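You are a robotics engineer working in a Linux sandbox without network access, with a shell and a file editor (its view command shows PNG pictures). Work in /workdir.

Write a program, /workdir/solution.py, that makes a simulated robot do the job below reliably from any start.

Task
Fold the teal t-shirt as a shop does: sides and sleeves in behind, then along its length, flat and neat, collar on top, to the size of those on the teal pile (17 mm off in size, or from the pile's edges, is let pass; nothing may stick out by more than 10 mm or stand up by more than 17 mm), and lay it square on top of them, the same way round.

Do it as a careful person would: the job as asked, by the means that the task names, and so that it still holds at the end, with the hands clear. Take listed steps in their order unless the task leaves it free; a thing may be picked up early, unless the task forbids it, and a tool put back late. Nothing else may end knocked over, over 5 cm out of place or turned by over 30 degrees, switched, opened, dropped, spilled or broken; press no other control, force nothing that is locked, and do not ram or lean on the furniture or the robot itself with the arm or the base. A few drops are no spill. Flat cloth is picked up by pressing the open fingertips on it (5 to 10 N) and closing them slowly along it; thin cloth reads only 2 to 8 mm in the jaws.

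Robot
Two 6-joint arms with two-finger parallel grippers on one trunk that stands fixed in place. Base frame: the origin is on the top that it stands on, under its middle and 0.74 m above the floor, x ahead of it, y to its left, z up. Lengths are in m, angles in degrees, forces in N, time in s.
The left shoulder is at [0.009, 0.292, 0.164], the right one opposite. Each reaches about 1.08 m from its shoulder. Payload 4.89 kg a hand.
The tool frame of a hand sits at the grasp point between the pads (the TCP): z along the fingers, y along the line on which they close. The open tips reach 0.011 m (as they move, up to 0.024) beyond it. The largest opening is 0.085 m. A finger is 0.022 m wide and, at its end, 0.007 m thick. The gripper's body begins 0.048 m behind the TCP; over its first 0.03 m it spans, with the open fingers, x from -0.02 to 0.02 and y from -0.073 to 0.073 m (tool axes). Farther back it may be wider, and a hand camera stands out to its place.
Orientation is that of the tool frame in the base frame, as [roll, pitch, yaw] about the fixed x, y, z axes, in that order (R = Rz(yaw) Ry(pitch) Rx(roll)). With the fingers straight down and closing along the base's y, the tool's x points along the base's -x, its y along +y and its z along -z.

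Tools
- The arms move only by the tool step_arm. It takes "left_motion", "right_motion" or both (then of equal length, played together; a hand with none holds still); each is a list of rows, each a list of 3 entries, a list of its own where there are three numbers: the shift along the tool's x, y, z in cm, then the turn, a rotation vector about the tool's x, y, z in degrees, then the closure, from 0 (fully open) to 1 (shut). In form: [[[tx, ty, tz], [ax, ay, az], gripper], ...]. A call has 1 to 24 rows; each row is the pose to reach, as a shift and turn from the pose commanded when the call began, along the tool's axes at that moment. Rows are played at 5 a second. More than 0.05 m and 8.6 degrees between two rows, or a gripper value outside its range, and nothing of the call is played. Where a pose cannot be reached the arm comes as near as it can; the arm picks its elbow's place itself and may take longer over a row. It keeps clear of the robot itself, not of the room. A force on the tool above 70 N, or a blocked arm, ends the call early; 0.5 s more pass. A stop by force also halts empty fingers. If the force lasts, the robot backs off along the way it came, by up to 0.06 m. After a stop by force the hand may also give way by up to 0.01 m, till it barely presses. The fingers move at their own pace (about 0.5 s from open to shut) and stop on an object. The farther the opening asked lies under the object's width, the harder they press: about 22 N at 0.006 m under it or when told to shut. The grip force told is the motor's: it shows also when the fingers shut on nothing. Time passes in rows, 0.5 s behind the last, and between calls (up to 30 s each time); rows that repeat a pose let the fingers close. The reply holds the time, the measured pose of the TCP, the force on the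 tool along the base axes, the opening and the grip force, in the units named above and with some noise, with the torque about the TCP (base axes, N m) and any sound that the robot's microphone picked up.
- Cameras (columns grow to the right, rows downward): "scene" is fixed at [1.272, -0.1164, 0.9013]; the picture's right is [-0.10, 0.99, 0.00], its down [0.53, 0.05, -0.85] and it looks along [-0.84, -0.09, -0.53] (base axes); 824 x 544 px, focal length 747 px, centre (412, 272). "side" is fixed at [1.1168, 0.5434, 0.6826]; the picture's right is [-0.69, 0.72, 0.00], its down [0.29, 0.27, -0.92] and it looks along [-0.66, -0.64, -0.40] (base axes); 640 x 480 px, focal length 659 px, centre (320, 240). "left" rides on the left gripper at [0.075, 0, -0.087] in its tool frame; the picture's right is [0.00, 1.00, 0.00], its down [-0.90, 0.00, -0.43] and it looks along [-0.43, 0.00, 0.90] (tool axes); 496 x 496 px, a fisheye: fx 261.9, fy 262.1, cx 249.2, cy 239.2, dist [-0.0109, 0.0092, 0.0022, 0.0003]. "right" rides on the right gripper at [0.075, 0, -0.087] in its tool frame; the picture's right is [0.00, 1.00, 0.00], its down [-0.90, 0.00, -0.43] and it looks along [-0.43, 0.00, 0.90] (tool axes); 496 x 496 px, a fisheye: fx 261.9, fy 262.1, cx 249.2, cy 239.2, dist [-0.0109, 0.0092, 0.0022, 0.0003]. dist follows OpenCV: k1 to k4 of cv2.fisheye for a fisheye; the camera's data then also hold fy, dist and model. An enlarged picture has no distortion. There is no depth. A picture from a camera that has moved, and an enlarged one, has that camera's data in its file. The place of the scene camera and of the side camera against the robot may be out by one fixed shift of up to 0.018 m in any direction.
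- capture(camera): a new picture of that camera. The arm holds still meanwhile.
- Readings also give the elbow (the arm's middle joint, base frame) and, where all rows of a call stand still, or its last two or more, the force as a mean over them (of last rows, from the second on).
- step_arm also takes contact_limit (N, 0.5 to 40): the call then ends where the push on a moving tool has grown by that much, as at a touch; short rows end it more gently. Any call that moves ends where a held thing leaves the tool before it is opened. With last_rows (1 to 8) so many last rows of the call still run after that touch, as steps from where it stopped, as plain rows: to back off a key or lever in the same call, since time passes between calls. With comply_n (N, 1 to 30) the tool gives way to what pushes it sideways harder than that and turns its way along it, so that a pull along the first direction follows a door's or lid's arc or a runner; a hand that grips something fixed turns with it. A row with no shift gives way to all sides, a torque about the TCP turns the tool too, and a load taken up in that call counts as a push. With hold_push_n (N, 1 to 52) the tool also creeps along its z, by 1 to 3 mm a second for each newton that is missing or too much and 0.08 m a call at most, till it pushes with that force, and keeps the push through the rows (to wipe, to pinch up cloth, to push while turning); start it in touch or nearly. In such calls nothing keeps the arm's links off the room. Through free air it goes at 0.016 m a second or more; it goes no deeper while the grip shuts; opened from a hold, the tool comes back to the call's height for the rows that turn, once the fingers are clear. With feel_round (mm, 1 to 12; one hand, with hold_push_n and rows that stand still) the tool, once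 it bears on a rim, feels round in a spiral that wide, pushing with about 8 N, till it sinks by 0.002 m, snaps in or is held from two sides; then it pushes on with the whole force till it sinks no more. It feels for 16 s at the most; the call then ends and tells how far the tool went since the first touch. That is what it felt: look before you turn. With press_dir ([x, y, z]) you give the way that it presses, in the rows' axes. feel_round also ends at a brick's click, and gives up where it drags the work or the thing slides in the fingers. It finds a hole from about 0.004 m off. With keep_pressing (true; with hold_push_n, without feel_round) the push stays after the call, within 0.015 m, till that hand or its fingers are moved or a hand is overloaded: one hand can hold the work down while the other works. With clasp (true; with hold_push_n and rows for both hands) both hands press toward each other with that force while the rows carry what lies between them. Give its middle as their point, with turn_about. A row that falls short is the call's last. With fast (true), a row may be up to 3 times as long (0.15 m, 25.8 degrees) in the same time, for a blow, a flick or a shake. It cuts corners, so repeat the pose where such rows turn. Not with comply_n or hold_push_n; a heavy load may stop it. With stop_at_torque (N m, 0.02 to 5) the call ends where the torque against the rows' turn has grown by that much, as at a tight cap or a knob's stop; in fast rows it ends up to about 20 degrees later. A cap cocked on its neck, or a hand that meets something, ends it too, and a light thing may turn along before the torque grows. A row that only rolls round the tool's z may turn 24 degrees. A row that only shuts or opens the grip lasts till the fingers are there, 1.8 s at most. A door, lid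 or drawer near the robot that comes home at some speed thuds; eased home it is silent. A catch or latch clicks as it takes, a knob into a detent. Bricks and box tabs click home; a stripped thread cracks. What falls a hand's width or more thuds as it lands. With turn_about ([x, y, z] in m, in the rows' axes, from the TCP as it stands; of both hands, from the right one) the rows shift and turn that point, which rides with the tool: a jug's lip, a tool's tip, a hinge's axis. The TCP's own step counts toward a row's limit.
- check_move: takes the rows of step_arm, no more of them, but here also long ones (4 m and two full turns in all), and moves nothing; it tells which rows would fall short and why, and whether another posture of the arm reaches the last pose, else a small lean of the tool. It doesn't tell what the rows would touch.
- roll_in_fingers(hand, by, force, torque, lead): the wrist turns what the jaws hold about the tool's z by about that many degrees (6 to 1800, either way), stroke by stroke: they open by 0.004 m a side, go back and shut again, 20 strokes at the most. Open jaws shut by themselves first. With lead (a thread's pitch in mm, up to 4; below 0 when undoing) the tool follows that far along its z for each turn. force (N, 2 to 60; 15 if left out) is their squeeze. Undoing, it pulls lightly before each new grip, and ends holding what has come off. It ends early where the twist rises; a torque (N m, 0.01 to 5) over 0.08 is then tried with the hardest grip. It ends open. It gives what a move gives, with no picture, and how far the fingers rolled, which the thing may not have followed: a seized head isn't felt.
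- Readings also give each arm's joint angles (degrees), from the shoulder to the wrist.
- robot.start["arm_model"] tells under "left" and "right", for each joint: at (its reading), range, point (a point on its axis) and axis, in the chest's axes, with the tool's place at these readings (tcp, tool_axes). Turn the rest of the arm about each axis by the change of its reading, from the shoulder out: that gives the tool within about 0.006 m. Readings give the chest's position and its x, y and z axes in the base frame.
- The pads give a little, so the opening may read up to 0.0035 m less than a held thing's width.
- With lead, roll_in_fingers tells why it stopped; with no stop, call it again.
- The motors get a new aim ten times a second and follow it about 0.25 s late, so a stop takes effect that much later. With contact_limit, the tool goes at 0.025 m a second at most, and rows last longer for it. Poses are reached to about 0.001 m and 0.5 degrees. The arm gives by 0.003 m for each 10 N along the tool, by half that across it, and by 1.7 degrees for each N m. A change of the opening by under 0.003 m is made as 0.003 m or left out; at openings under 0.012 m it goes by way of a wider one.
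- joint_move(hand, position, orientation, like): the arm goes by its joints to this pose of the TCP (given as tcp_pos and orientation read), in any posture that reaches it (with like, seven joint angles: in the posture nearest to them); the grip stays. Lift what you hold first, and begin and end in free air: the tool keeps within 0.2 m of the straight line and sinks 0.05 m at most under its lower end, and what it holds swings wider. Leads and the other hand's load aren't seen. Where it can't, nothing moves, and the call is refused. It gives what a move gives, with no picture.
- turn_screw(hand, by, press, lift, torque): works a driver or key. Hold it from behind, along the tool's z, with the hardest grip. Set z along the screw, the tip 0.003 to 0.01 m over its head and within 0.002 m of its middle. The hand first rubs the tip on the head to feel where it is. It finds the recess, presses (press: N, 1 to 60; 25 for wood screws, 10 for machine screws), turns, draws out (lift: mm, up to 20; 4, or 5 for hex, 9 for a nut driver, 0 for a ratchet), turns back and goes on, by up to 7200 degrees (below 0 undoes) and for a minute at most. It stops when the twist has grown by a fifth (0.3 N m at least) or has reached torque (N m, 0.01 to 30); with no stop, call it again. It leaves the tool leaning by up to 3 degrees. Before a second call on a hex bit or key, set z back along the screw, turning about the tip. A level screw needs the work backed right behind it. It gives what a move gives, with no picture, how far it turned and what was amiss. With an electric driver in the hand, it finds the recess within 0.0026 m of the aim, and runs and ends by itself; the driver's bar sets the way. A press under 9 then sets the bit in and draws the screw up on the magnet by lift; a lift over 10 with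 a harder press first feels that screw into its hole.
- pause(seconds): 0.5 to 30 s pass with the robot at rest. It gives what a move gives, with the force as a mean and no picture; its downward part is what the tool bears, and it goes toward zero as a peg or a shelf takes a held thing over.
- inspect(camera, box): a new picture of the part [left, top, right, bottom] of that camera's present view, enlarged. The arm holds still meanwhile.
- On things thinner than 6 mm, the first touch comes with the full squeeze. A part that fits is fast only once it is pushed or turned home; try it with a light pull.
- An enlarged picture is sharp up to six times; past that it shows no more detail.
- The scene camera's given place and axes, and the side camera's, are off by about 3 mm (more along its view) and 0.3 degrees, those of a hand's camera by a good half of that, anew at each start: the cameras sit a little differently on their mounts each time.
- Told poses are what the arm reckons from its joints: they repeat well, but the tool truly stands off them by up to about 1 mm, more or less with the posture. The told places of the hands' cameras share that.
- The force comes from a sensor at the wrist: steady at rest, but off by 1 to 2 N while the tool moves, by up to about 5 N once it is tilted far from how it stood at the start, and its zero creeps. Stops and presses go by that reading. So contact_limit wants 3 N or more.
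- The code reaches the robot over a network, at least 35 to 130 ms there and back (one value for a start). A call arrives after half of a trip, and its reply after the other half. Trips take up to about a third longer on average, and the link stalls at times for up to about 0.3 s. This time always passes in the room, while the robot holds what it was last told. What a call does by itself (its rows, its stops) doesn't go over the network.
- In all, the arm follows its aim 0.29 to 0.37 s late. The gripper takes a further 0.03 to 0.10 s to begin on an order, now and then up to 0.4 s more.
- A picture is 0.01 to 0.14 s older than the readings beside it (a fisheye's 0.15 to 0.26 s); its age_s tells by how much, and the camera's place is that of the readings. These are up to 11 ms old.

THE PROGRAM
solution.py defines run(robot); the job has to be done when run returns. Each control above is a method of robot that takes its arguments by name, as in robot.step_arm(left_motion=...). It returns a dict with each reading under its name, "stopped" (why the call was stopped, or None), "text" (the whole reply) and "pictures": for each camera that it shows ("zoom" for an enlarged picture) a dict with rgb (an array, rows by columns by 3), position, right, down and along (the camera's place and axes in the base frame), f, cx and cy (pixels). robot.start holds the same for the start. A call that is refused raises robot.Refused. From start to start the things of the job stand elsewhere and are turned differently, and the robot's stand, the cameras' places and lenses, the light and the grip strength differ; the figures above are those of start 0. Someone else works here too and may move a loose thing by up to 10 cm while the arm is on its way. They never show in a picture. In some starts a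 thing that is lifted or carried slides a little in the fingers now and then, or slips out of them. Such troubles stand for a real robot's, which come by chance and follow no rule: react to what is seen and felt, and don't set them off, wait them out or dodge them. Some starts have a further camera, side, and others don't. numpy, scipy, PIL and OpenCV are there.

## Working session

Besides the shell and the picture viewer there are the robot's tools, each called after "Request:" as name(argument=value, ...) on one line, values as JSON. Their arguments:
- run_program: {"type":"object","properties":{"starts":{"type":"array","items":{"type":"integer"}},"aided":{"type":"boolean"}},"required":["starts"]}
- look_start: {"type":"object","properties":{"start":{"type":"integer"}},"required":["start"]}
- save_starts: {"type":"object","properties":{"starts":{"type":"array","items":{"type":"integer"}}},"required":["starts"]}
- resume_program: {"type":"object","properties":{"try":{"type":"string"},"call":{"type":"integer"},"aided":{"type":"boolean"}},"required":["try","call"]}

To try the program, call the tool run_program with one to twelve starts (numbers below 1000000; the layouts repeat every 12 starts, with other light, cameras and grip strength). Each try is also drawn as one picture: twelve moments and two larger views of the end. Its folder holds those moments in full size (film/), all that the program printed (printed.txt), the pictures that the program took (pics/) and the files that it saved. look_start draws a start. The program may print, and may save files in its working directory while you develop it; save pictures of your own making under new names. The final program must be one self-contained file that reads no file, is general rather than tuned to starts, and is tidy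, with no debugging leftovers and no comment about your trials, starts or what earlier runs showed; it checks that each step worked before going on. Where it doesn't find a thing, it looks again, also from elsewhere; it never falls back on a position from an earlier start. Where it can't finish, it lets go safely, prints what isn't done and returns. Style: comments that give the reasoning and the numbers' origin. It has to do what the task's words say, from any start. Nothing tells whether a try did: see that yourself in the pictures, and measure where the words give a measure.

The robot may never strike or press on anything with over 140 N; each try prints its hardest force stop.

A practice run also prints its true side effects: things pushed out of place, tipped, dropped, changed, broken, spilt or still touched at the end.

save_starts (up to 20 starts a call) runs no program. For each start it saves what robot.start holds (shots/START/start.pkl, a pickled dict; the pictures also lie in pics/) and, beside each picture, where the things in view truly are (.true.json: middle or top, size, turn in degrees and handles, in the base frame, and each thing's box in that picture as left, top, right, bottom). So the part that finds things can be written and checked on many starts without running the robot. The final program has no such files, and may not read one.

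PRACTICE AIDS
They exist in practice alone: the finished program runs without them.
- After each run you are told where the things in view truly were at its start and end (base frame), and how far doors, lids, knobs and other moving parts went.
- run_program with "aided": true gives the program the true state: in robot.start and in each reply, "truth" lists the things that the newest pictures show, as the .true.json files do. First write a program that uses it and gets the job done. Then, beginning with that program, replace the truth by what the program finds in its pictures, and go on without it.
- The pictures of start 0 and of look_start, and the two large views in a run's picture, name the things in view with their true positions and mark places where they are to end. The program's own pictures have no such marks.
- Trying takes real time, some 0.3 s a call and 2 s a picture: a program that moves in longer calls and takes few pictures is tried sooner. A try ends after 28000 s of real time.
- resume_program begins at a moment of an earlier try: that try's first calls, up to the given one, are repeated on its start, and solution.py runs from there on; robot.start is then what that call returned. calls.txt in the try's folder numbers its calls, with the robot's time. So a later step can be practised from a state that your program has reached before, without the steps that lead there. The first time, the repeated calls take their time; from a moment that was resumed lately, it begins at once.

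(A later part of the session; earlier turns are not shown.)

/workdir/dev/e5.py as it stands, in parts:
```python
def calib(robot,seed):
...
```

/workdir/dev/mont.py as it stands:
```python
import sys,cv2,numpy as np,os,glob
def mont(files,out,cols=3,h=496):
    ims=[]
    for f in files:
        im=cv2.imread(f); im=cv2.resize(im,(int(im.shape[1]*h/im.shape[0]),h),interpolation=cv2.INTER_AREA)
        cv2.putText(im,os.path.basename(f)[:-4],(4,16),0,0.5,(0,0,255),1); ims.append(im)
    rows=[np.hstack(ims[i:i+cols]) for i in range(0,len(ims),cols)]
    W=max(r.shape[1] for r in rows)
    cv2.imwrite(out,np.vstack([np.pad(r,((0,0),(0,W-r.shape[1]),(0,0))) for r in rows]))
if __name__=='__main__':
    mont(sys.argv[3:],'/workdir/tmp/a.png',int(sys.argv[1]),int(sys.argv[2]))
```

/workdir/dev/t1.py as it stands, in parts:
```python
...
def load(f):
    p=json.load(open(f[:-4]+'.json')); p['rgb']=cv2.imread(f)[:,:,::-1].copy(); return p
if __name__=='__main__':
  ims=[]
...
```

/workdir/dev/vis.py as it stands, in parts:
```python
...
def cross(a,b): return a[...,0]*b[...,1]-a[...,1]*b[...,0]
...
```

View /workdir/tmp/a.png

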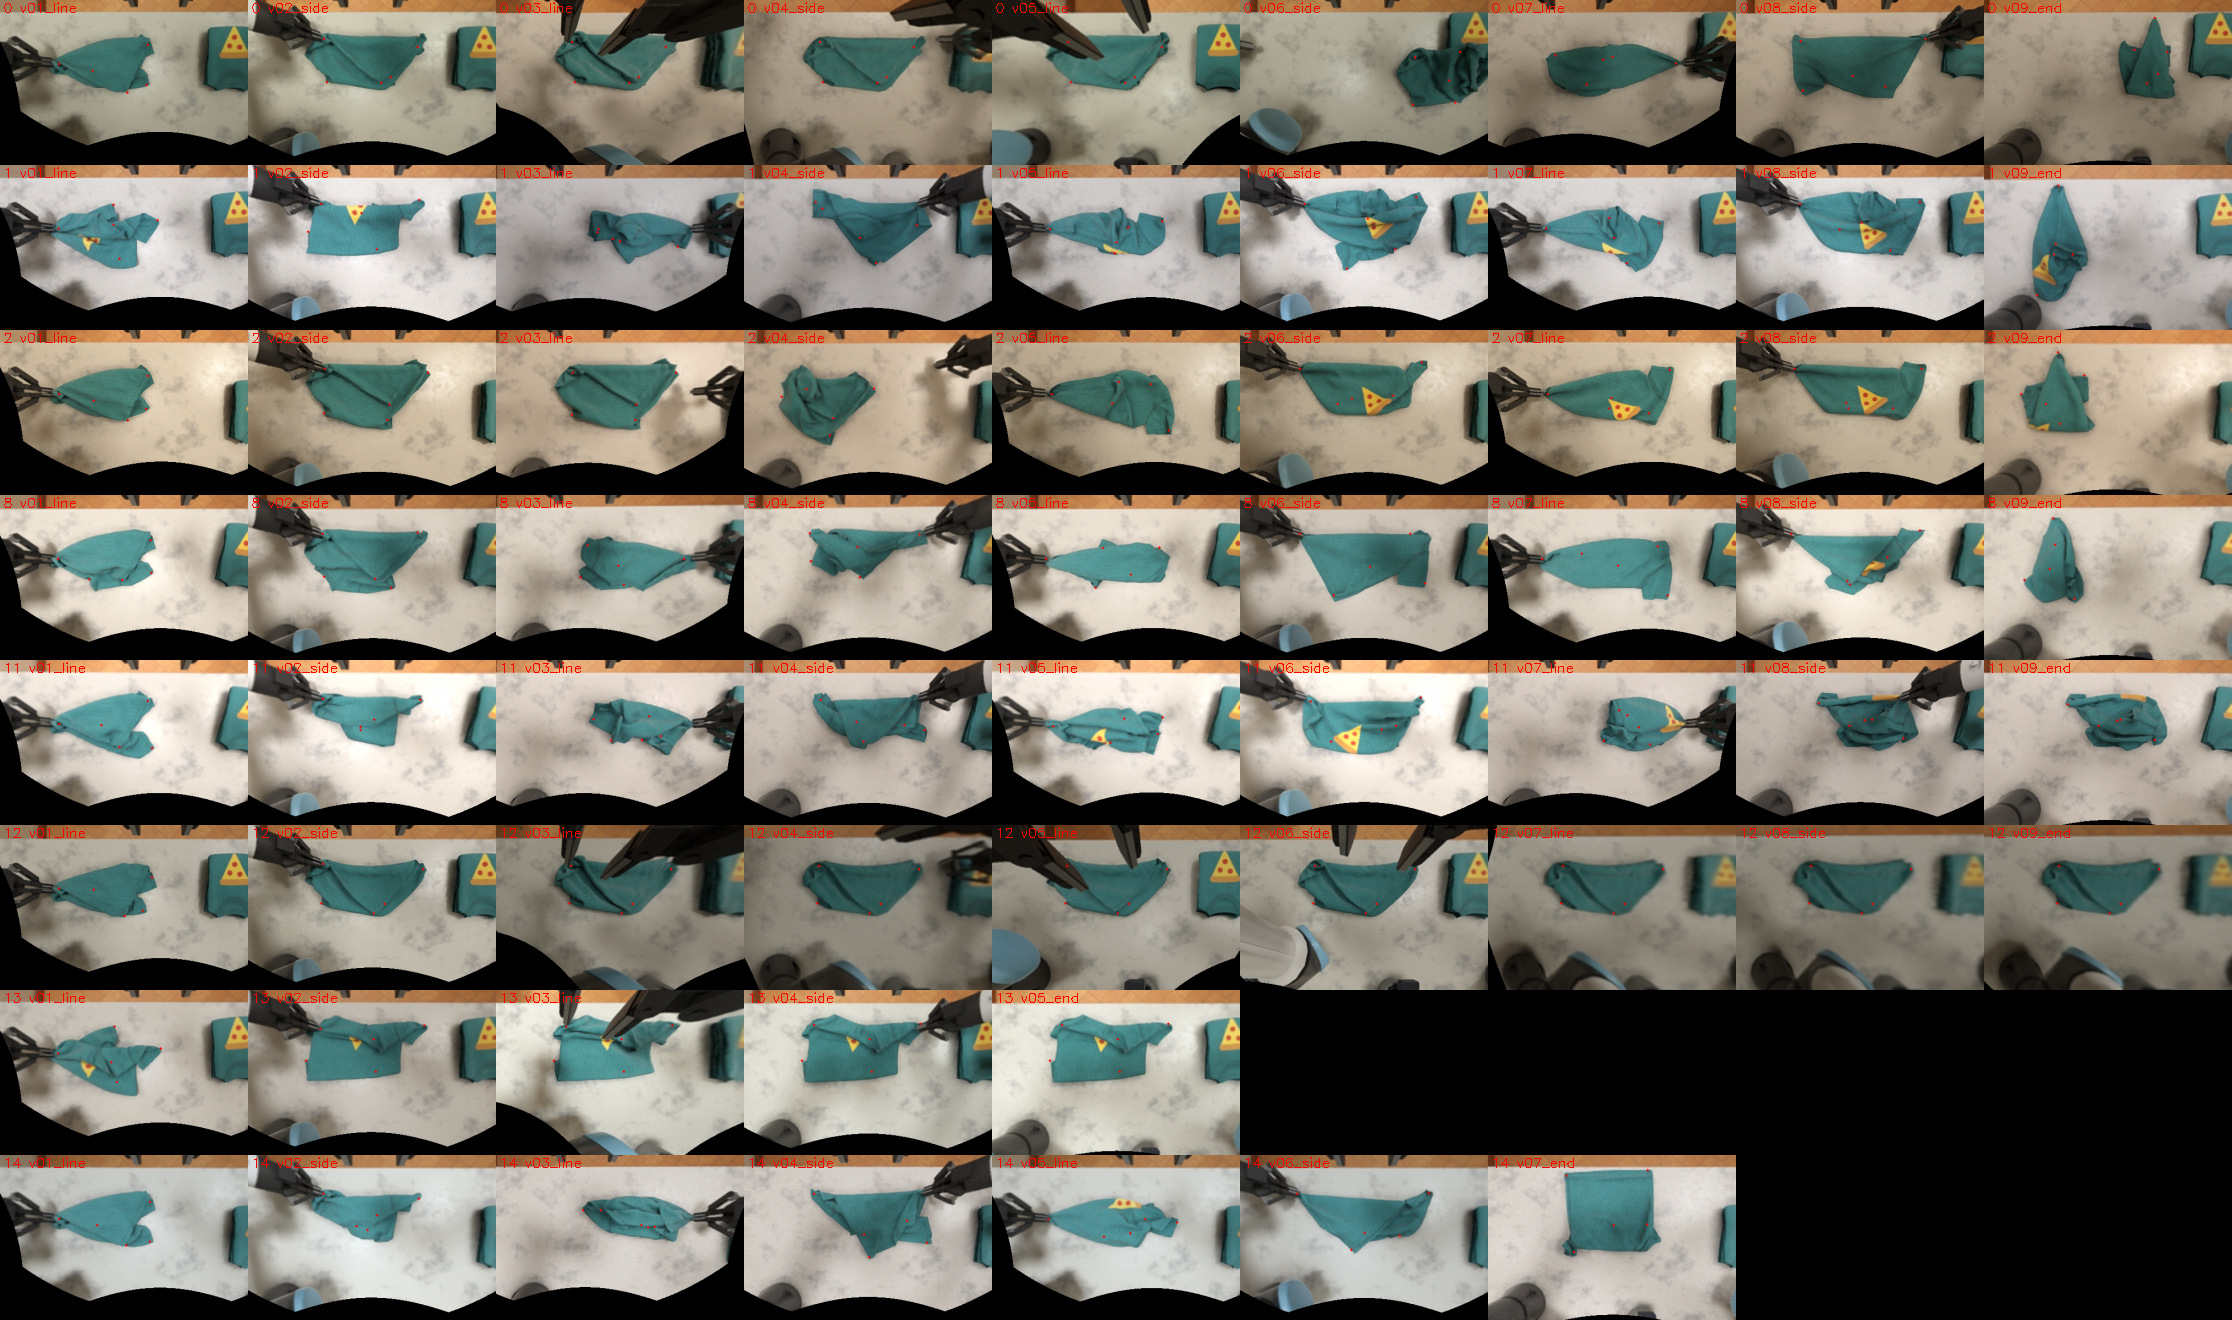

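```bash
cd /workdir; ls runs/008_start14 runs/008_start14/pics | head -80; python3 - <<'E'
import pickle,collections,re
D=[]
for s in (3,4,5,7): D+=pickle.load(open(f'runs/008_start{s}/calib.pkl','rb'))
print(len(D))
print(D[0][2].keys())
c=collections.Counter(re.sub(r'[-\d\.]+','#',d[2]['text'])[:260] for d in D)
for k,v in c.most_common(12): print(v,k.replace('\n',' | '))
E
```

```text
runs/008_start14:
calls.txt
film
film.png
log.txt
pics
printed.txt
solution.py
v01_line.png
v02_side.png
v03_line.png
v04_side.png
v05_line.png
v06_side.png
v07_end.png

runs/008_start14/pics:
000_left.json
000_left.png
000_right.json
000_right.png
000_scene.json
000_scene.png
000_side.json
000_side.png
008_right.json
008_right.png
009_right.json
009_right.png
010_zoom.json
010_zoom.png
017_right.json
017_right.png
018_right.json
018_right.png
019_zoom.json
019_zoom.png
027_left.json
027_left.png
028_left.json
028_left.png
029_zoom.json
029_zoom.png
036_left.json
036_left.png
037_left.json
037_left.png
038_zoom.json
038_zoom.png
039_left.json
039_left.png
040_zoom.json
040_zoom.png
048_right.json
048_right.png
049_right.json
049_right.png
050_zoom.json
050_zoom.png
057_right.json
057_right.png
058_right.json
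058_right.png
059_zoom.json
059_zoom.png
060_right.json
060_right.png
061_zoom.json
061_zoom.png
077_scene.json
077_scene.png
078_side.json
078_side.png
085_left.json
085_left.png
086_left.json
086_left.png
087_zoom.json
087_zoom.png
088_left.json
6538
dict_keys(['stopped', 'text', 'right hand would fall short', 'truth', 'pictures'])
5189 every row is in reach
128 left hand would fall short: row #, # (row #: the arm would meet the other arm; short by # m and # degrees; another posture of the arm reaches the last pose) | right hand would fall short: row #, # (row #: the arm would meet the other arm; short by # m and # degr
118 left hand would fall short: row #, # (row #: the arm would meet the other arm; short by # m and # degrees; another posture of the arm reaches the last pose) | right hand would fall short: row # (row #: the arm would meet the other arm; short by # m and # degrees
64 left hand would fall short: row #, #, # (row #: the arm would meet the other arm; short by # m and # degrees; another posture of the arm reaches the last pose) | right hand would fall short: row #, # (row #: the arm would meet the other arm; short by # m and # d
55 left hand would fall short: row # (row #: the arm would meet the other arm; short by # m and # degrees; another posture of the arm reaches the last pose)
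44 left hand would fall short: row # (row #: the arm would meet the other arm; short by # m and # degrees; another posture of the arm reaches the last pose) | right hand would fall short: row #, # (row #: the arm would meet the other arm; short by # m and # degrees
39 left hand would fall short: row # (row #: the arm would meet the other arm; short by # m and # degrees; another posture of the arm reaches the last pose) | right hand would fall short: row # (row #: the arm would meet the other arm; short by # m and # degrees; a
38 left hand would fall short: row #, #, # (row #: the arm would meet the other arm; short by # m and # degrees; another posture of the arm reaches the last pose) | right hand would fall short: row # (row #: the arm would meet the other arm; short by # m and # degr
34 right hand would fall short: row #, # (row #: the arm would meet the other arm; short by # m and # degrees; another posture of the arm reaches the last pose)
31 right hand would fall short: row # (row #: the arm would meet the other arm; short by # m and # degrees; another posture of the arm reaches the last pose)
20 left hand would fall short: row #, #, # (row #: the arm would meet the robot's body; short by # m and # degrees; no clear posture reaches the last pose from here; it does with the tool turned by [#, #, #] degrees about the base axes)
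20 left hand would fall short: row #, #, #, #, # (row #: the arm would meet the robot's body; short by # m and # degrees; no clear posture reaches the last pose from here; it does with the tool turned by [#, #, #] degrees about the base axes)
```

```bash
cd /workdir; python3 - <<'E'
import pickle,collections,re
D=[]
for s in (3,4,5,7): D+=pickle.load(open(f'runs/008_start{s}/calib.pkl','rb'))
c=collections.Counter()
for d in D:
    for m in re.findall(r'\(row \d+: ([^;\)]*)',d[2]['text']): c[m]+=1
print(c)
k=0
for d in D:
    if 'every row' not in d[2]['text']:
        print(d[2]['text'][:600].replace('\n',' | ')); k+=1
        if k>5: break
s=pickle.load(open('shots/0/start.pkl','rb'))
import json
for h in ('left',):
    m=s['arm_model'][h]; print(m)
E
cat dev/kin.py | head -40
```

```text
Counter({'the arm would meet the other arm': 1464, "the arm would meet the robot's body": 406, 'joint 6 at its end (1 is at the shoulder': 29, "the arm can't take that pose from this posture": 2})
right hand would fall short: row 11, 12, 13, 14, 15, 16, 17, 18, 19, 20, 21, 22, 23, 24 (row 11: the arm would meet the robot's body; short by 0.011 m and 3.0 degrees; no clear posture reaches the last pose from here; it does with the tool turned by [-1.0, -15.0, -3.0] degrees about the base axes)
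left hand would fall short: row 17, 18, 19 (row 17: the arm would meet the other arm; short by 0.007 m and 2.0 degrees; another posture of the arm reaches the last pose) | right hand would fall short: row 18, 19 (row 18: the arm would meet the other arm; short by 0.009 m and 2.0 degrees; another posture of the arm reaches the last pose)
left hand would fall short: row 19, 20, 21, 22, 23, 24 (row 19: the arm would meet the other arm; short by 0.012 m and 1.0 degrees; another posture of the arm reaches the last pose)
right hand would fall short: row 23, 24 (row 23: the arm would meet the other arm; short by 0.006 m and 0.0 degrees; another posture of the arm reaches the last pose)
left hand would fall short: row 21, 22, 23, 24 (row 21: the arm would meet the robot's body; short by 0.004 m and 1.0 degrees; no clear posture reaches the last pose from here; it does with the tool turned by [-3.0, -14.0, 5.0] degrees about the base axes)
right hand would fall short: row 21, 22, 23, 24 (row 21: the arm would meet the other arm; short by 0.006 m and 1.0 degrees; another posture of the arm reaches the last pose)
{'at': [21.83, 12.99, 0.0, 75.79, 88.8, 90.0, 21.82], 'range': [[-170.0, 170.0], [-95.0, 112.0], [0.0, 0.0], [2.0, 164.0], [-66.0, 273.0], [-170.0, 170.0], [-175.0, 175.0]], 'point': [[0.06, 0.42, 0.0], [0.0087, 0.2919, 0.0], [0.0087, 0.2919, 0.0], [0.146, 0.378, 0.4142], [0.5099, 0.2323, 0.4225], [0.4627, 0.1144, 0.4225], [0.5555, 0.0772, 0.3226]], 'axis': [[0.0, 0.0, -1.0], [0.3718, 0.9283, 0.0], [0.0, 0.0, 0.0], [0.3718, 0.9283, 0.0], [-0.3718, -0.9283, 0.0], [0.9283, -0.3718, 0.0004], [-0.0003, 0.0002, 1.0]], 'slides': [False, False, False, False, False, False, False], 'tcp': [0.5556, 0.0772, 0.1805], 'tool_axes': [[-1.0, 0.0001, -0.0003], [0.0001, 1.0, -0.0002], [0.0003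, -0.0002, -1.0]]}
import numpy as np, pickle
from scipy.spatial.transform import Rotation as Rot
class Arm:
    def __init__(s,m):
        idx=[0,1,3,4,5,6]
        s.at=np.radians(np.array(m['at'])[idx]); s.ax=np.array(m['axis'])[idx]; s.ax/=np.linalg.norm(s.ax,axis=1)[:,None]
        s.pt=np.array(m['point'])[idx]+[0,0,0.164]; s.rng=np.radians(np.array(m['range'])[idx])
        s.tcp=np.array(m['tcp'])+[0,0,0.164]; s.R=np.array(m['tool_axes']).T
    def fk(s,q):
        R=np.eye(3); t=np.zeros(3); P=[]; A=[]
        for i in range(6):
            P.append(R@s.pt[i]+t); A.append(R@s.ax[i])
            Ri=Rot.from_rotvec(s.ax[i]*(q[i]-s.at[i])).as_matrix()
            t=t+R@(s.pt[i]-Ri@s.pt[i]); R=R@Ri
        return R@s.tcp+t,R@s.R,np.array(P),np.array(A)
    def ik(s,p,R,q=None,it=60):
        q=s.at.copy() if q is None else q.copy()
        for _ in range(it):
            pp,RR,P,A=s.fk(q)
            e=np.r_[p-pp,0.3*Rot.from_matrix(R@RR.T).as_rotvec()]
            if np.linalg.norm(e)<1e-4: break
            J=np.vstack([np.cross(A,pp-P).T,0.3*A.T])
            dq=np.linalg.solve(J.T@J+1e-4*np.eye(6),J.T@e); dq*=min(1,0.3/np.abs(dq).max())
            q=np.clip(q+dq,s.rng[:,0],s.rng[:,1])
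        return q,np.linalg.norm(e)
```

```bash
cd /workdir; python3 dev/mont.py 3 480 runs/008_start14/pics/077_scene.png runs/008_start14/pics/078_side.png runs/008_start14/pics/085_left.png $(ls runs/008_start1/pics/*scene.png | tail -1) $(ls runs/008_start1/pics/*side.png | tail -1) runs/008_start14/pics/000_scene.png
```

```text
(no output)
```

View /workdir/tmp/a.png

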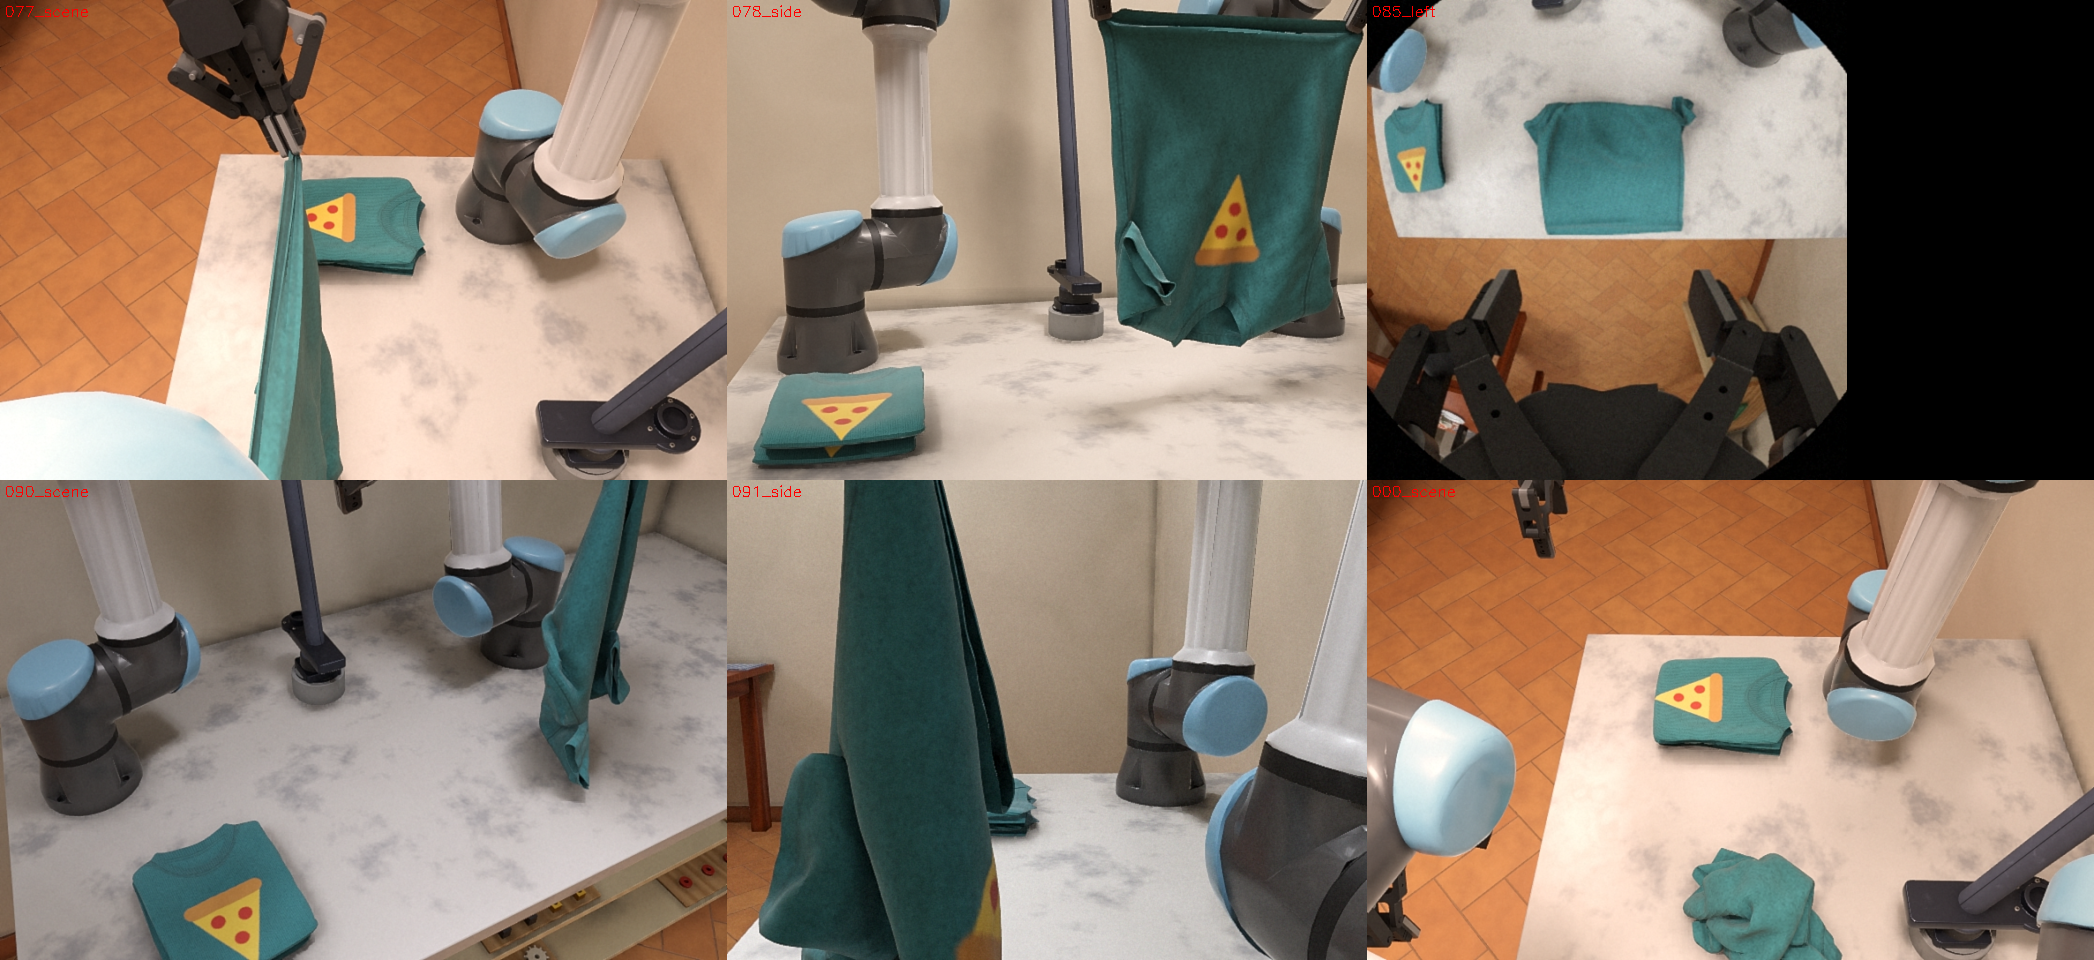

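```bash
cd /workdir; python3 - <<'E'
import cv2,numpy as np
a=cv2.imread('runs/008_start14/pics/078_side.png')[0:360,350:640]
b=cv2.imread('runs/008_start14/pics/077_scene.png')[130:490,200:490]
g=lambda x:(255*(x/255.)**0.6).astype(np.uint8)
cv2.imwrite('tmp/a.png',np.hstack([cv2.resize(g(x),None,fx=3,fy=3,interpolation=cv2.INTER_CUBIC) for x in (a,b[:360]) if x.shape[0]==360] ))
print(a.shape,b.shape)
E
```

```text
(360, 290, 3) (360, 290, 3)
```

View /workdir/tmp/a.png

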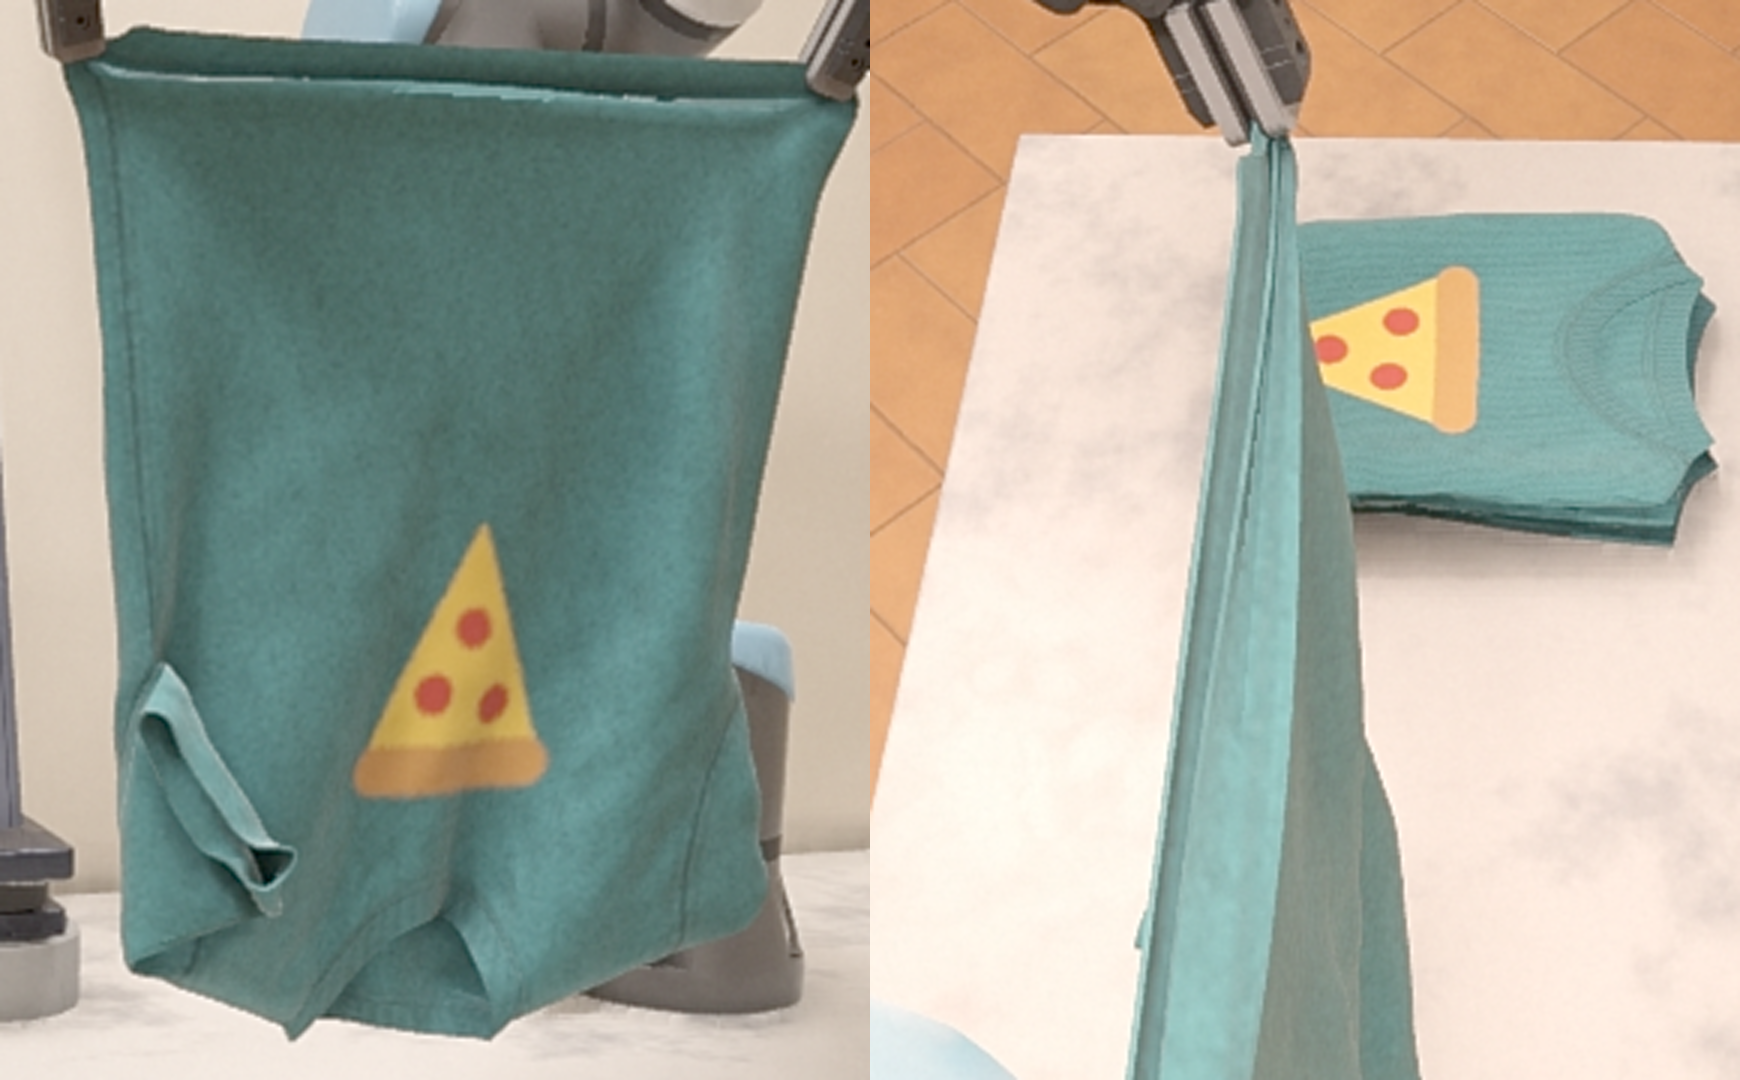

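```bash
cd /workdir; cat > dev/fitc.py <<'E'
import numpy as np,pickle,re,sys
from scipy.spatial.transform import Rotation as Rot
from scipy.optimize import minimize
SIDE={'left':1,'right':-1}
def axes(Q):
    c,s=np.cos(np.radians(Q[...,3])),np.sin(np.radians(Q[...,3])); o=np.zeros_like(c)
    R=np.stack([np.stack([-c,-s,o],-1),np.stack([-s,c,o],-1),np.stack([o,o,o-1],-1)],-2)
    v=np.radians(np.stack([Q[...,5],-Q[...,4],o],-1))
    return Rot.from_rotvec(v.reshape(-1,3)).as_matrix().reshape(R.shape)@R
def links(h,Q):
    R=axes(Q); M=np.array([1,SIDE[h],1.]); z=R[...,2]*M; T=Q[...,:3]*M
    B=np.array([0.06,0.42,0.164]); C=T-0.266*z; d=C-B
    r=np.hypot(d[...,0],d[...,1]); phi=np.arctan2(d[...,1],d[...,0])+np.arcsin(np.minimum(1,0.1335/r)); o=0*r
    u=np.stack([np.cos(phi),np.sin(phi),o],-1); n=np.stack([-u[...,1],u[...,0],o],-1)
    a=np.cross(z,n); sa=np.linalg.norm(a,axis=-1); a/=sa[...,None]; W=C-0.1*a
    du,dz=((W-B)*u).sum(-1),W[...,2]-B[2]
    q3=np.arccos(np.clip((du*du+dz*dz-0.425**2-0.392**2)/(2*0.425*0.392),-1,1)); q2=np.arctan2(du,dz)-np.arctan2(0.392*np.sin(q3),0.425+0.392*np.cos(q3))
    E=B+0.425*(u*np.sin(q2)[...,None]+np.array([0,0,1.])*np.cos(q2)[...,None])
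    return dict(B=(B+0*E)*M,E=E*M,W=W*M,C=C*M,n=n*M,a=a*M,T=T*M,x=R[...,0],y=R[...,1],z=R[...,2])
names='base shoulder upper elbow fore w1 w2 w3 body fingers cam box'.split()
def caps(L,p):
    B,E,W,C,n,a,T,x,y,z=[L[k] for k in 'B E W C n a T x y z'.split()]; up=np.array([0,0,1.])
    return [(B-0.16*up,B+0.01*up),(B,B-p[12]*n),(B-0.138*n,E-0.138*n),(E-0.02*n,E-p[13]*n),(E-0.007*n,W+0.127*n),(W+p[14]*n,W),(W-p[15]*a,C),(C-p[16]*z,C+0.13*z),
      (T-p[17]*z-p[18]*y,T-p[17]*z+p[18]*y),(T-0.1*z,T-0.01*z),(T-p[19]*z+p[20]*x,T-p[21]*z+0.03*x),(T-p[22]*z-p[23]*x,T-p[22]*z)]
def segd(a,b,c,d):
    u=b-a; v=d-c; w=a-c
    A=(u*u).sum(-1)+1e-9; Bv=(u*v).sum(-1); Cv=(v*v).sum(-1)+1e-9; D=(u*w).sum(-1); E=(v*w).sum(-1)
    s=np.clip((Bv*E-Cv*D)/(A*Cv-Bv*Bv+1e-12),0,1); t=np.clip((Bv*s+E)/Cv,0,1); s=np.clip((Bv*t-D)/A,0,1)
    return np.linalg.norm(w+s[...,None]*u-t[...,None]*v,axis=-1)
def dist(LL,p):
    S={h:np.array(caps(LL[h],p)) for h in LL}  # cap,2,N,3
    a=S['left'][:,None]; b=S['right'][None]
    return segd(a[:,:,0],a[:,:,1],b[:,:,0],b[:,:,1])-p[:12,None,None]-p[None,:12,None],S
D=[]
for s in (3,4,5,7): D+=pickle.load(open(f'runs/008_start{s}/calib.pkl','rb'))
tt=1-(1-np.linspace(0,1,25))**1.6
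X=[];Y=[];XB=[];YB=[]
for q0,q1,r in D:
    ev=re.findall(r'(left|right) hand would fall short:[^(]*\(row (\d+): ([^;\)]*)',r['text'])
    path=lambda i:[q0[h]+(q1[h]-q0[h])*tt[i] for h in SIDE]
    if not ev:
        X.append(path(24));Y.append(1)
        for h in SIDE: XB.append((h,q1[h]));YB.append(1)
        continue
    h,i,why=min(ev,key=lambda e:int(e[1])); i=int(i)
    if 'other arm' in why: X+= [path(i),path(max(0,i-2))]; Y+=[-1,1]
    if 'body' in why: k=list(SIDE).index(h); XB+=[(h,path(i)[k]),(h,path(max(0,i-2))[k])]; YB+=[-1,1]
X=np.array(X);Y=np.array(Y);YB=np.array(YB)
p=np.array([.075,.06,.05,.055,.038,.04,.04,.04,.025,.015,.02,.02, .16,.15,.13,.01,.02,.09,.04,.115,.075,.13,.14,.05])
if __name__=='__main__':
    LL={h:links(h,X[:,k]) for k,h in enumerate(SIDE)}
    d=dist(LL,p)[0].min((0,1)); print('nominal',np.percentile(d[Y<0],[1,10,50,90,99]),np.percentile(d[Y>0],[0,1,5,10]))
    keep=(d<0.08)|(Y<0); X=X[keep];Y=Y[keep]; LL={h:links(h,X[:,k]) for k,h in enumerate(SIDE)}; print(len(Y))
    p0=p.copy()
    def f(p):
        d=dist(LL,p)[0].min((0,1)); return np.logaddexp(0,-Y*d/0.003).sum()+((p-p0)**2).sum()/0.015**2
    r=minimize(f,p,method='L-BFGS-B',options=dict(eps=3e-4,maxiter=40)); p=r.x
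    dd=dist(LL,p)[0]; d=dd.min((0,1)); print(np.round(p,3).tolist(),r.fun); print(np.percentile(d[Y<0],[1,10,50,90,97,99,100]),np.percentile(d[Y>0],[0,1,5,10]))
    import collections
    print(collections.Counter(tuple(sorted(names[k] for k in np.unravel_index(dd[:,:,i].argmin(),(12,12)))) for i in np.where(Y<0)[0]))
    pickle.dump(p,open('tmp/caps.pkl','wb'))
    for h in SIDE:
        Q=np.array([q for (hh,q),y in zip(XB,YB) if hh==h and y<0]); print(h,len(Q)); L=links(h,Q)
        print(np.round(np.c_[Q[:,:6],L['C'],L['E']][:14],2))
E
time python3 dev/fitc.py
```

```text
nominal [-0.04076164 -0.02259915 -0.00615694  0.00956048  0.03529614] [-0.07982127 -0.05418399 -0.01944068 -0.00360662]
4621
[0.075, 0.102, 0.047, 0.075, 0.051, 0.018, 0.038, 0.035, 0.006, 0.007, -0.021, 0.003, 0.147, 0.185, 0.133, 0.028, 0.045, 0.079, 0.034, 0.108, 0.108, 0.124, 0.143, 0.04] 3212.3922998155936
[-0.02813724 -0.01697041 -0.00338482  0.0037724   0.00868542  0.01656697
  0.03475265] [-0.10167334 -0.06203591 -0.01125335  0.00520524]
Counter({('w2', 'w3'): 342, ('w3', 'w3'): 240, ('w2', 'w2'): 163, ('cam', 'shoulder'): 42, ('shoulder', 'w3'): 37, ('body', 'shoulder'): 16, ('fore', 'w2'): 14, ('box', 'shoulder'): 13, ('elbow', 'w3'): 13, ('box', 'w3'): 12, ('upper', 'w3'): 8, ('fore', 'w3'): 6, ('cam', 'elbow'): 6, ('elbow', 'w2'): 4, ('fingers', 'shoulder'): 4, ('shoulder', 'w2'): 3, ('fingers', 'upper'): 2, ('elbow', 'fingers'): 2, ('cam', 'w3'): 2, ('cam', 'upper'): 1, ('body', 'elbow'): 1, ('box', 'elbow'): 1})
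left 208
[[ 2.7000e-01  2.0000e-01  2.0000e-02  7.6630e+01  1.5400e+00 -1.7810e+01
   2.6000e-01  2.8000e-01  2.7000e-01 -1.0000e-01  4.2000e-01  5.6000e-01]
 [ 1.7000e-01  2.6000e-01  1.3000e-01  3.0840e+01 -8.4600e+00 -8.7100e+00
   2.1000e-01  3.0000e-01  3.9000e-01 -2.9000e-01  3.8000e-01  4.0000e-01]
 [ 2.2000e-01  3.3000e-01  8.0000e-02 -8.3410e+01 -1.3950e+01 -9.4700e+00
   2.9000e-01  3.7000e-01  3.4000e-01 -2.0000e-01  3.1000e-01  4.8000e-01]
 [ 3.2000e-01  2.8000e-01  1.0000e-01 -1.2454e+02  2.7030e+01  3.3300e+00
   2.0000e-01  2.7000e-01  3.4000e-01 -2.0000e-01  4.5000e-01  5.0000e-01]
 [ 1.8000e-01  2.0000e-01  3.0000e-02 -1.1066e+02 -8.6800e+00 -1.4550e+01
   2.2000e-01  2.7000e-01  2.8000e-01 -1.9000e-01  4.5000e-01  5.1000e-01]
 [ 3.5000e-01  3.2000e-01  1.0000e-01  5.2030e+01  2.4230e+01 -1.4760e+01
   2.4000e-01  3.9000e-01  3.3000e-01 -2.3000e-01  2.0000e-01  3.9000e-01]
 [ 7.0000e-02  4.0000e-02  1.0000e-02  7.4200e+01  7.9100e+00  1.1160e+01
   4.0000e-02 -1.0000e-02  2.7000e-01  7.0000e-02  3.6000e-01  5.9000e-01]
 [ 2.9000e-01 -4.0000e-02  2.0000e-02 -1.0452e+02  5.6200e+01  1.3330e+01
   7.0000e-02 -9.0000e-02  1.6000e-01  1.3000e-01  1.9000e-01  5.1000e-01]
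 [ 1.7000e-01  2.6000e-01  1.3000e-01 -8.4790e+01 -8.7300e+00 -6.6300e+00
   2.1000e-01  2.9000e-01  3.9000e-01 -2.8000e-01  4.2000e-01  4.2000e-01]
 [ 2.6000e-01  2.2000e-01  2.0000e-02  3.7230e+01 -2.8000e-01 -1.5230e+01
   2.6000e-01  2.9000e-01  2.7000e-01 -1.2000e-01  4.2000e-01  5.5000e-01]
 [ 2.6000e-01  2.4000e-01  1.0000e-02 -1.0409e+02 -2.4200e+00 -1.5880e+01
   2.7000e-01  3.1000e-01  2.7000e-01 -1.2000e-01  4.0000e-01  5.5000e-01]
 [ 8.0000e-02  3.0000e-02  7.0000e-02  2.3800e+01 -1.6000e-01 -6.8300e+00
   8.0000e-02  6.0000e-02  3.3000e-01  4.0000e-02  4.7000e-01  5.9000e-01]
 [ 1.2000e-01  2.1000e-01  8.0000e-02  4.1580e+01 -3.1600e+01 -1.1640e+01
   2.6000e-01  2.6000e-01  3.0000e-01 -1.6000e-01  4.5000e-01  5.3000e-01]
 [ 1.4000e-01  3.5000e-01  1.4000e-01 -4.1470e+01  3.0000e-01  1.8140e+01
   1.4000e-01  2.6000e-01  3.9000e-01 -3.1000e-01  5.1000e-01  3.6000e-01]]
right 180
[[ 2.4000e-01 -2.2000e-01  1.2000e-01  5.0620e+01  3.1160e+01  2.1200e+00
   1.0000e-01 -2.3000e-01  3.5000e-01 -1.9000e-01 -6.0000e-01  4.6000e-01]
 [ 4.0000e-02 -6.0000e-02  1.0000e-01  8.6920e+01  9.6400e+00 -1.5520e+01
  -0.0000e+00  1.0000e-02  3.6000e-01  6.0000e-02 -4.4000e-01  5.9000e-01]
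 [ 2.2000e-01 -2.0000e-01  3.0000e-02  1.3969e+02  1.3900e+00  9.2800e+00
   2.2000e-01 -2.4000e-01  2.9000e-01 -1.4000e-01 -4.7000e-01  5.4000e-01]
 [ 1.8000e-01 -3.0000e-01  8.0000e-02  7.3970e+01 -8.7800e+00 -6.9300e+00
   2.2000e-01 -2.7000e-01  3.4000e-01 -2.4000e-01 -4.6000e-01  4.6000e-01]
 [ 8.0000e-02 -1.8000e-01  7.0000e-02 -8.0780e+01  8.8900e+00  9.1800e+00
   4.0000e-02 -2.2000e-01  3.3000e-01 -1.3000e-01 -6.8000e-01  4.5000e-01]
 [ 2.5000e-01 -3.2000e-01  3.0000e-02  2.9800e+01 -6.3100e+00  1.8860e+01
   2.7000e-01 -4.0000e-01  2.8000e-01 -1.7000e-01 -2.6000e-01  4.8000e-01]
 [ 1.9000e-01 -1.8000e-01  1.0000e-01  9.3100e+00 -1.8000e-01  1.8330e+01
   1.9000e-01 -2.7000e-01  3.6000e-01 -2.7000e-01 -4.7000e-01  4.3000e-01]
 [ 7.0000e-02 -3.0000e-02  2.0000e-02  8.7820e+01  8.8500e+00  9.3500e+00
   3.0000e-02 -7.0000e-02  2.8000e-01  6.0000e-02 -4.1000e-01  5.9000e-01]
 [ 1.3000e-01 -1.0000e-02  4.0000e-02 -6.7820e+01  2.6650e+01 -5.5900e+00
   1.0000e-02  2.0000e-02  2.8000e-01  7.0000e-02 -3.5000e-01  5.8000e-01]
 [ 1.5000e-01 -2.6000e-01  1.6000e-01  8.9960e+01 -1.3080e+01  4.4300e+00
   2.1000e-01 -2.9000e-01  4.2000e-01 -2.8000e-01 -4.2000e-01  4.2000e-01]
 [ 1.3000e-01 -3.1000e-01  2.0000e-02  1.1116e+02 -5.7700e+00 -1.8490e+01
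   1.6000e-01 -2.2000e-01  2.7000e-01 -1.7000e-01 -5.3000e-01  5.1000e-01]
 [ 2.2000e-01 -3.2000e-01  7.0000e-02 -1.9610e+01 -1.0970e+01  2.2300e+00
   2.7000e-01 -3.3000e-01  3.3000e-01 -2.1000e-01 -3.6000e-01  4.8000e-01]
 [ 2.4000e-01 -2.1000e-01  1.2000e-01  2.3100e+01  1.9820e+01  1.2120e+01
   1.5000e-01 -2.7000e-01  3.7000e-01 -3.1000e-01 -4.9000e-01  3.7000e-01]
 [ 3.0000e-02  2.0000e-02  1.0000e-01 -7.6270e+01 -1.3370e+01  1.2000e+01
   9.0000e-02 -4.0000e-02  3.6000e-01  4.0000e-02 -4.7000e-01  5.9000e-01]]
real	2m39.811s
user	2m25.025s
sys	0m18.453s
```

```bash
cd /workdir; cat > dev/fitc2.py <<'E'
from fitc import *
import collections
np.set_printoptions(suppress=True,linewidth=200,precision=3)
LL={h:links(h,X[:,k]) for k,h in enumerate(SIDE)}
dd=dist(LL,p)[0]; d=dd.min((0,1))
pair=lambda i:tuple(sorted(names[k] for k in np.unravel_index(dd[:,:,i].argmin(),(12,12))))
G=collections.defaultdict(lambda:[[],[]])
for i in np.where((d<0.06)|(Y<0))[0]: G[pair(i)][int(Y[i]>0)].append(d[i])
for k,(n,f) in sorted(G.items(),key=lambda kv:-len(kv[1][0])):
    print(k,len(n),np.percentile(n,[10,50,90,100]) if n else '',len(f),np.percentile(f,[0,5,25]) if f else '')
# own arm and mast
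for h in SIDE:
    sel=[i for i,(hh,q) in enumerate(XB) if hh==h]; Q=np.array([XB[i][1] for i in sel]); y=YB[sel]
    S=np.array(caps(links(h,Q),p)); out={}
    for i in range(3):
        for j in range(4 if i<2 else 5,12): out[names[i],names[j]]=segd(S[i,0],S[i,1],S[j,0],S[j,1])-p[i]-p[j]
    for j in range(7,12): out['fore',names[j]]=segd(S[4,0],S[4,1],S[j,0],S[j,1])-p[4]-p[j]
    for j in range(2,12): out['mast',names[j]]=segd(np.array([0.0,0,0])+0*S[j,0],np.array([0.0,0,1.])+0*S[j,0],S[j,0],S[j,1])-p[j]-0.02
    K=list(out); M=np.array([out[k] for k in K]); am=M.argmin(0); m=M.min(0)
    for a,k in enumerate(K):
        n=m[(am==a)&(y<0)]; f=m[(am==a)&(y>0)]
        if len(n): print(h,k,len(n),np.percentile(n,[10,50,90,100]),len(f),np.percentile(f,[0,1,5]) if len(f) else '')
E
cd dev; sed -i "s#f'runs/#f'/workdir/runs/#" fitc.py; python3 fitc2.py
```

```text
('w2', 'w3') 345 [-0.016 -0.005  0.006  0.021] 683 [-0.08  -0.038  0.013]
('w3', 'w3') 214 [-0.018 -0.006  0.     0.006] 362 [-0.077 -0.044  0.014]
('cam', 'shoulder') 45 [-0.004  0.005  0.017  0.023] 64 [0.005 0.013 0.027]
('body', 'cam') 43 [-0.035 -0.019 -0.006  0.002] 377 [-0.043 -0.025 -0.001]
('box', 'w3') 42 [-0.039 -0.019 -0.007 -0.002] 169 [-0.052 -0.031 -0.014]
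('body', 'body') 38 [-0.029 -0.014 -0.006  0.008] 382 [-0.048 -0.025 -0.001]
('cam', 'w3') 31 [-0.04  -0.023 -0.006  0.004] 125 [-0.059 -0.044 -0.028]
('upper', 'w3') 25 [-0.018  0.001  0.018  0.035] 45 [-0.013  0.009  0.023]
('box', 'cam') 22 [-0.034 -0.019 -0.008 -0.004] 263 [-0.036 -0.021 -0.001]
('body', 'shoulder') 21 [-0.008  0.     0.012  0.019] 36 [0.007 0.01  0.018]
('box', 'shoulder') 18 [-0.019 -0.009  0.008  0.015] 33 [0.005 0.008 0.015]
('w1', 'w2') 15 [0.013 0.023 0.027 0.036] 42 [-0.072 -0.043  0.018]
('cam', 'cam') 12 [-0.032 -0.024 -0.006 -0.004] 112 [-0.039 -0.03  -0.014]
('box', 'box') 9 [-0.028 -0.009 -0.005 -0.003] 124 [-0.035 -0.024  0.004]
('elbow', 'w3') 8 [0.009 0.032 0.04  0.04 ] 16 [-0.06  -0.013  0.023]
('cam', 'upper') 6 [-0.006  0.018  0.028  0.034] 11 [0.003 0.004 0.011]
('body', 'box') 5 [-0.017 -0.008 -0.005 -0.005] 163 [-0.025 -0.008  0.014]
('cam', 'elbow') 5 [0.033 0.039 0.043 0.044] 9 [-0.017 -0.014  0.005]
('shoulder', 'w3') 5 [-0.006  0.003  0.015  0.02 ] 5 [0.023 0.023 0.023]
('w1', 'w3') 3 [0.015 0.019 0.024 0.025] 16 [-0.071 -0.07  -0.058]
('body', 'w3') 3 [-0.047 -0.04  -0.032 -0.031] 15 [-0.042 -0.028 -0.013]
('body', 'upper') 3 [-0.006  0.001  0.028  0.035] 9 [0.003 0.007 0.018]
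('body', 'elbow') 3 [0.013 0.032 0.038 0.039] 4 [0.019 0.02  0.024]
('box', 'elbow') 3 [0.018 0.035 0.036 0.036] 3 [0.03  0.032 0.04 ]
('fingers', 'upper') 2 [-0.016 -0.014 -0.011 -0.011] 6 [-0.031 -0.022  0.006]
('fore', 'w3') 2 [-0.007  0.004  0.016  0.019] 5 [0.016 0.019 0.032]
('cam', 'w2') 1 [0.017 0.017 0.017 0.017] 3 [0.029 0.03  0.032]
('box', 'upper') 1 [0.014 0.014 0.014 0.014] 4 [0.03  0.031 0.034]
('elbow', 'w2') 1 [0.021 0.021 0.021 0.021] 1 [0.059 0.059 0.059]
('fingers', 'shoulder') 1 [-0.002 -0.002 -0.002 -0.002] 3 [0.038 0.039 0.04 ]
('upper', 'w2') 0  4 [-0.039 -0.033 -0.01 ]
('w2', 'w2') 0  13 [-0.076 -0.076 -0.072]
('box', 'w2') 0  10 [0.02  0.024 0.036]
('body', 'fingers') 0  2 [0.015 0.017 0.025]
('body', 'w2') 0  1 [0.039 0.039 0.039]
('fore', 'w2') 0  1 [-0.025 -0.025 -0.025]
left ('base', 'w1') 53 [0.023 0.026 0.029 0.033] 240 [0.027 0.029 0.033]
left ('base', 'cam') 2 [0.011 0.016 0.022 0.023] 8 [0.019 0.019 0.021]
left ('shoulder', 'body') 35 [0.013 0.019 0.024 0.026] 71 [0.018 0.02  0.026]
left ('shoulder', 'fingers') 5 [0.002 0.02  0.025 0.026] 7 [0.038 0.039 0.039]
left ('shoulder', 'cam') 26 [0.011 0.017 0.023 0.027] 56 [0.017 0.019 0.023]
left ('mast', 'elbow') 3 [-0.026 -0.01  -0.008 -0.008] 60 [-0.033 -0.013  0.005]
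left ('mast', 'w1') 5 [-0.059 -0.035 -0.021 -0.016] 8 [-0.051 -0.051 -0.051]
left ('mast', 'w2') 21 [-0.056 -0.037 -0.021 -0.003] 293 [-0.06  -0.051 -0.037]
left ('mast', 'w3') 18 [-0.048 -0.031  0.001  0.014] 96 [-0.052 -0.046 -0.036]
left ('mast', 'body') 14 [-0.026 -0.005 -0.001  0.011] 98 [-0.043 -0.019 -0.001]
left ('mast', 'fingers') 1 [0.021 0.021 0.021 0.021] 7 [0.018 0.019 0.02 ]
left ('mast', 'cam') 21 [-0.028 -0.014  0.002  0.007] 125 [-0.038 -0.034 -0.019]
left ('mast', 'box') 4 [-0.026 -0.014 -0.005 -0.003] 27 [-0.023 -0.021 -0.014]
right ('base', 'w1') 50 [0.024 0.027 0.03  0.034] 189 [0.025 0.028 0.031]
right ('base', 'body') 1 [0.025 0.025 0.025 0.025] 3 [0.034 0.034 0.034]
right ('base', 'fingers') 1 [0.004 0.004 0.004 0.004] 1 [0.074 0.074 0.074]
right ('shoulder', 'body') 24 [0.012 0.021 0.025 0.029] 38 [0.019 0.021 0.024]
right ('shoulder', 'fingers') 6 [-0.002  0.013  0.022  0.024] 10 [0.017 0.019 0.026]
right ('shoulder', 'cam') 23 [0.008 0.017 0.025 0.027] 57 [0.011 0.011 0.02 ]
right ('mast', 'w1') 3 [-0.058 -0.057 -0.043 -0.039] 9 [-0.059 -0.059 -0.058]
right ('mast', 'w2') 25 [-0.057 -0.05  -0.028 -0.011] 288 [-0.06  -0.058 -0.047]
right ('mast', 'w3') 19 [-0.05  -0.041 -0.022 -0.004] 97 [-0.054 -0.054 -0.036]
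right ('mast', 'body') 13 [-0.027 -0.009  0.004  0.014] 77 [-0.038 -0.034 -0.017]
right ('mast', 'fingers') 1 [-0.012 -0.012 -0.012 -0.012] 2 [0.033 0.033 0.035]
right ('mast', 'cam') 12 [-0.026 -0.019 -0.01   0.007] 121 [-0.033 -0.028 -0.013]
right ('mast', 'box') 2 [-0.033 -0.03  -0.027 -0.026] 23 [-0.028 -0.026 -0.018]
```

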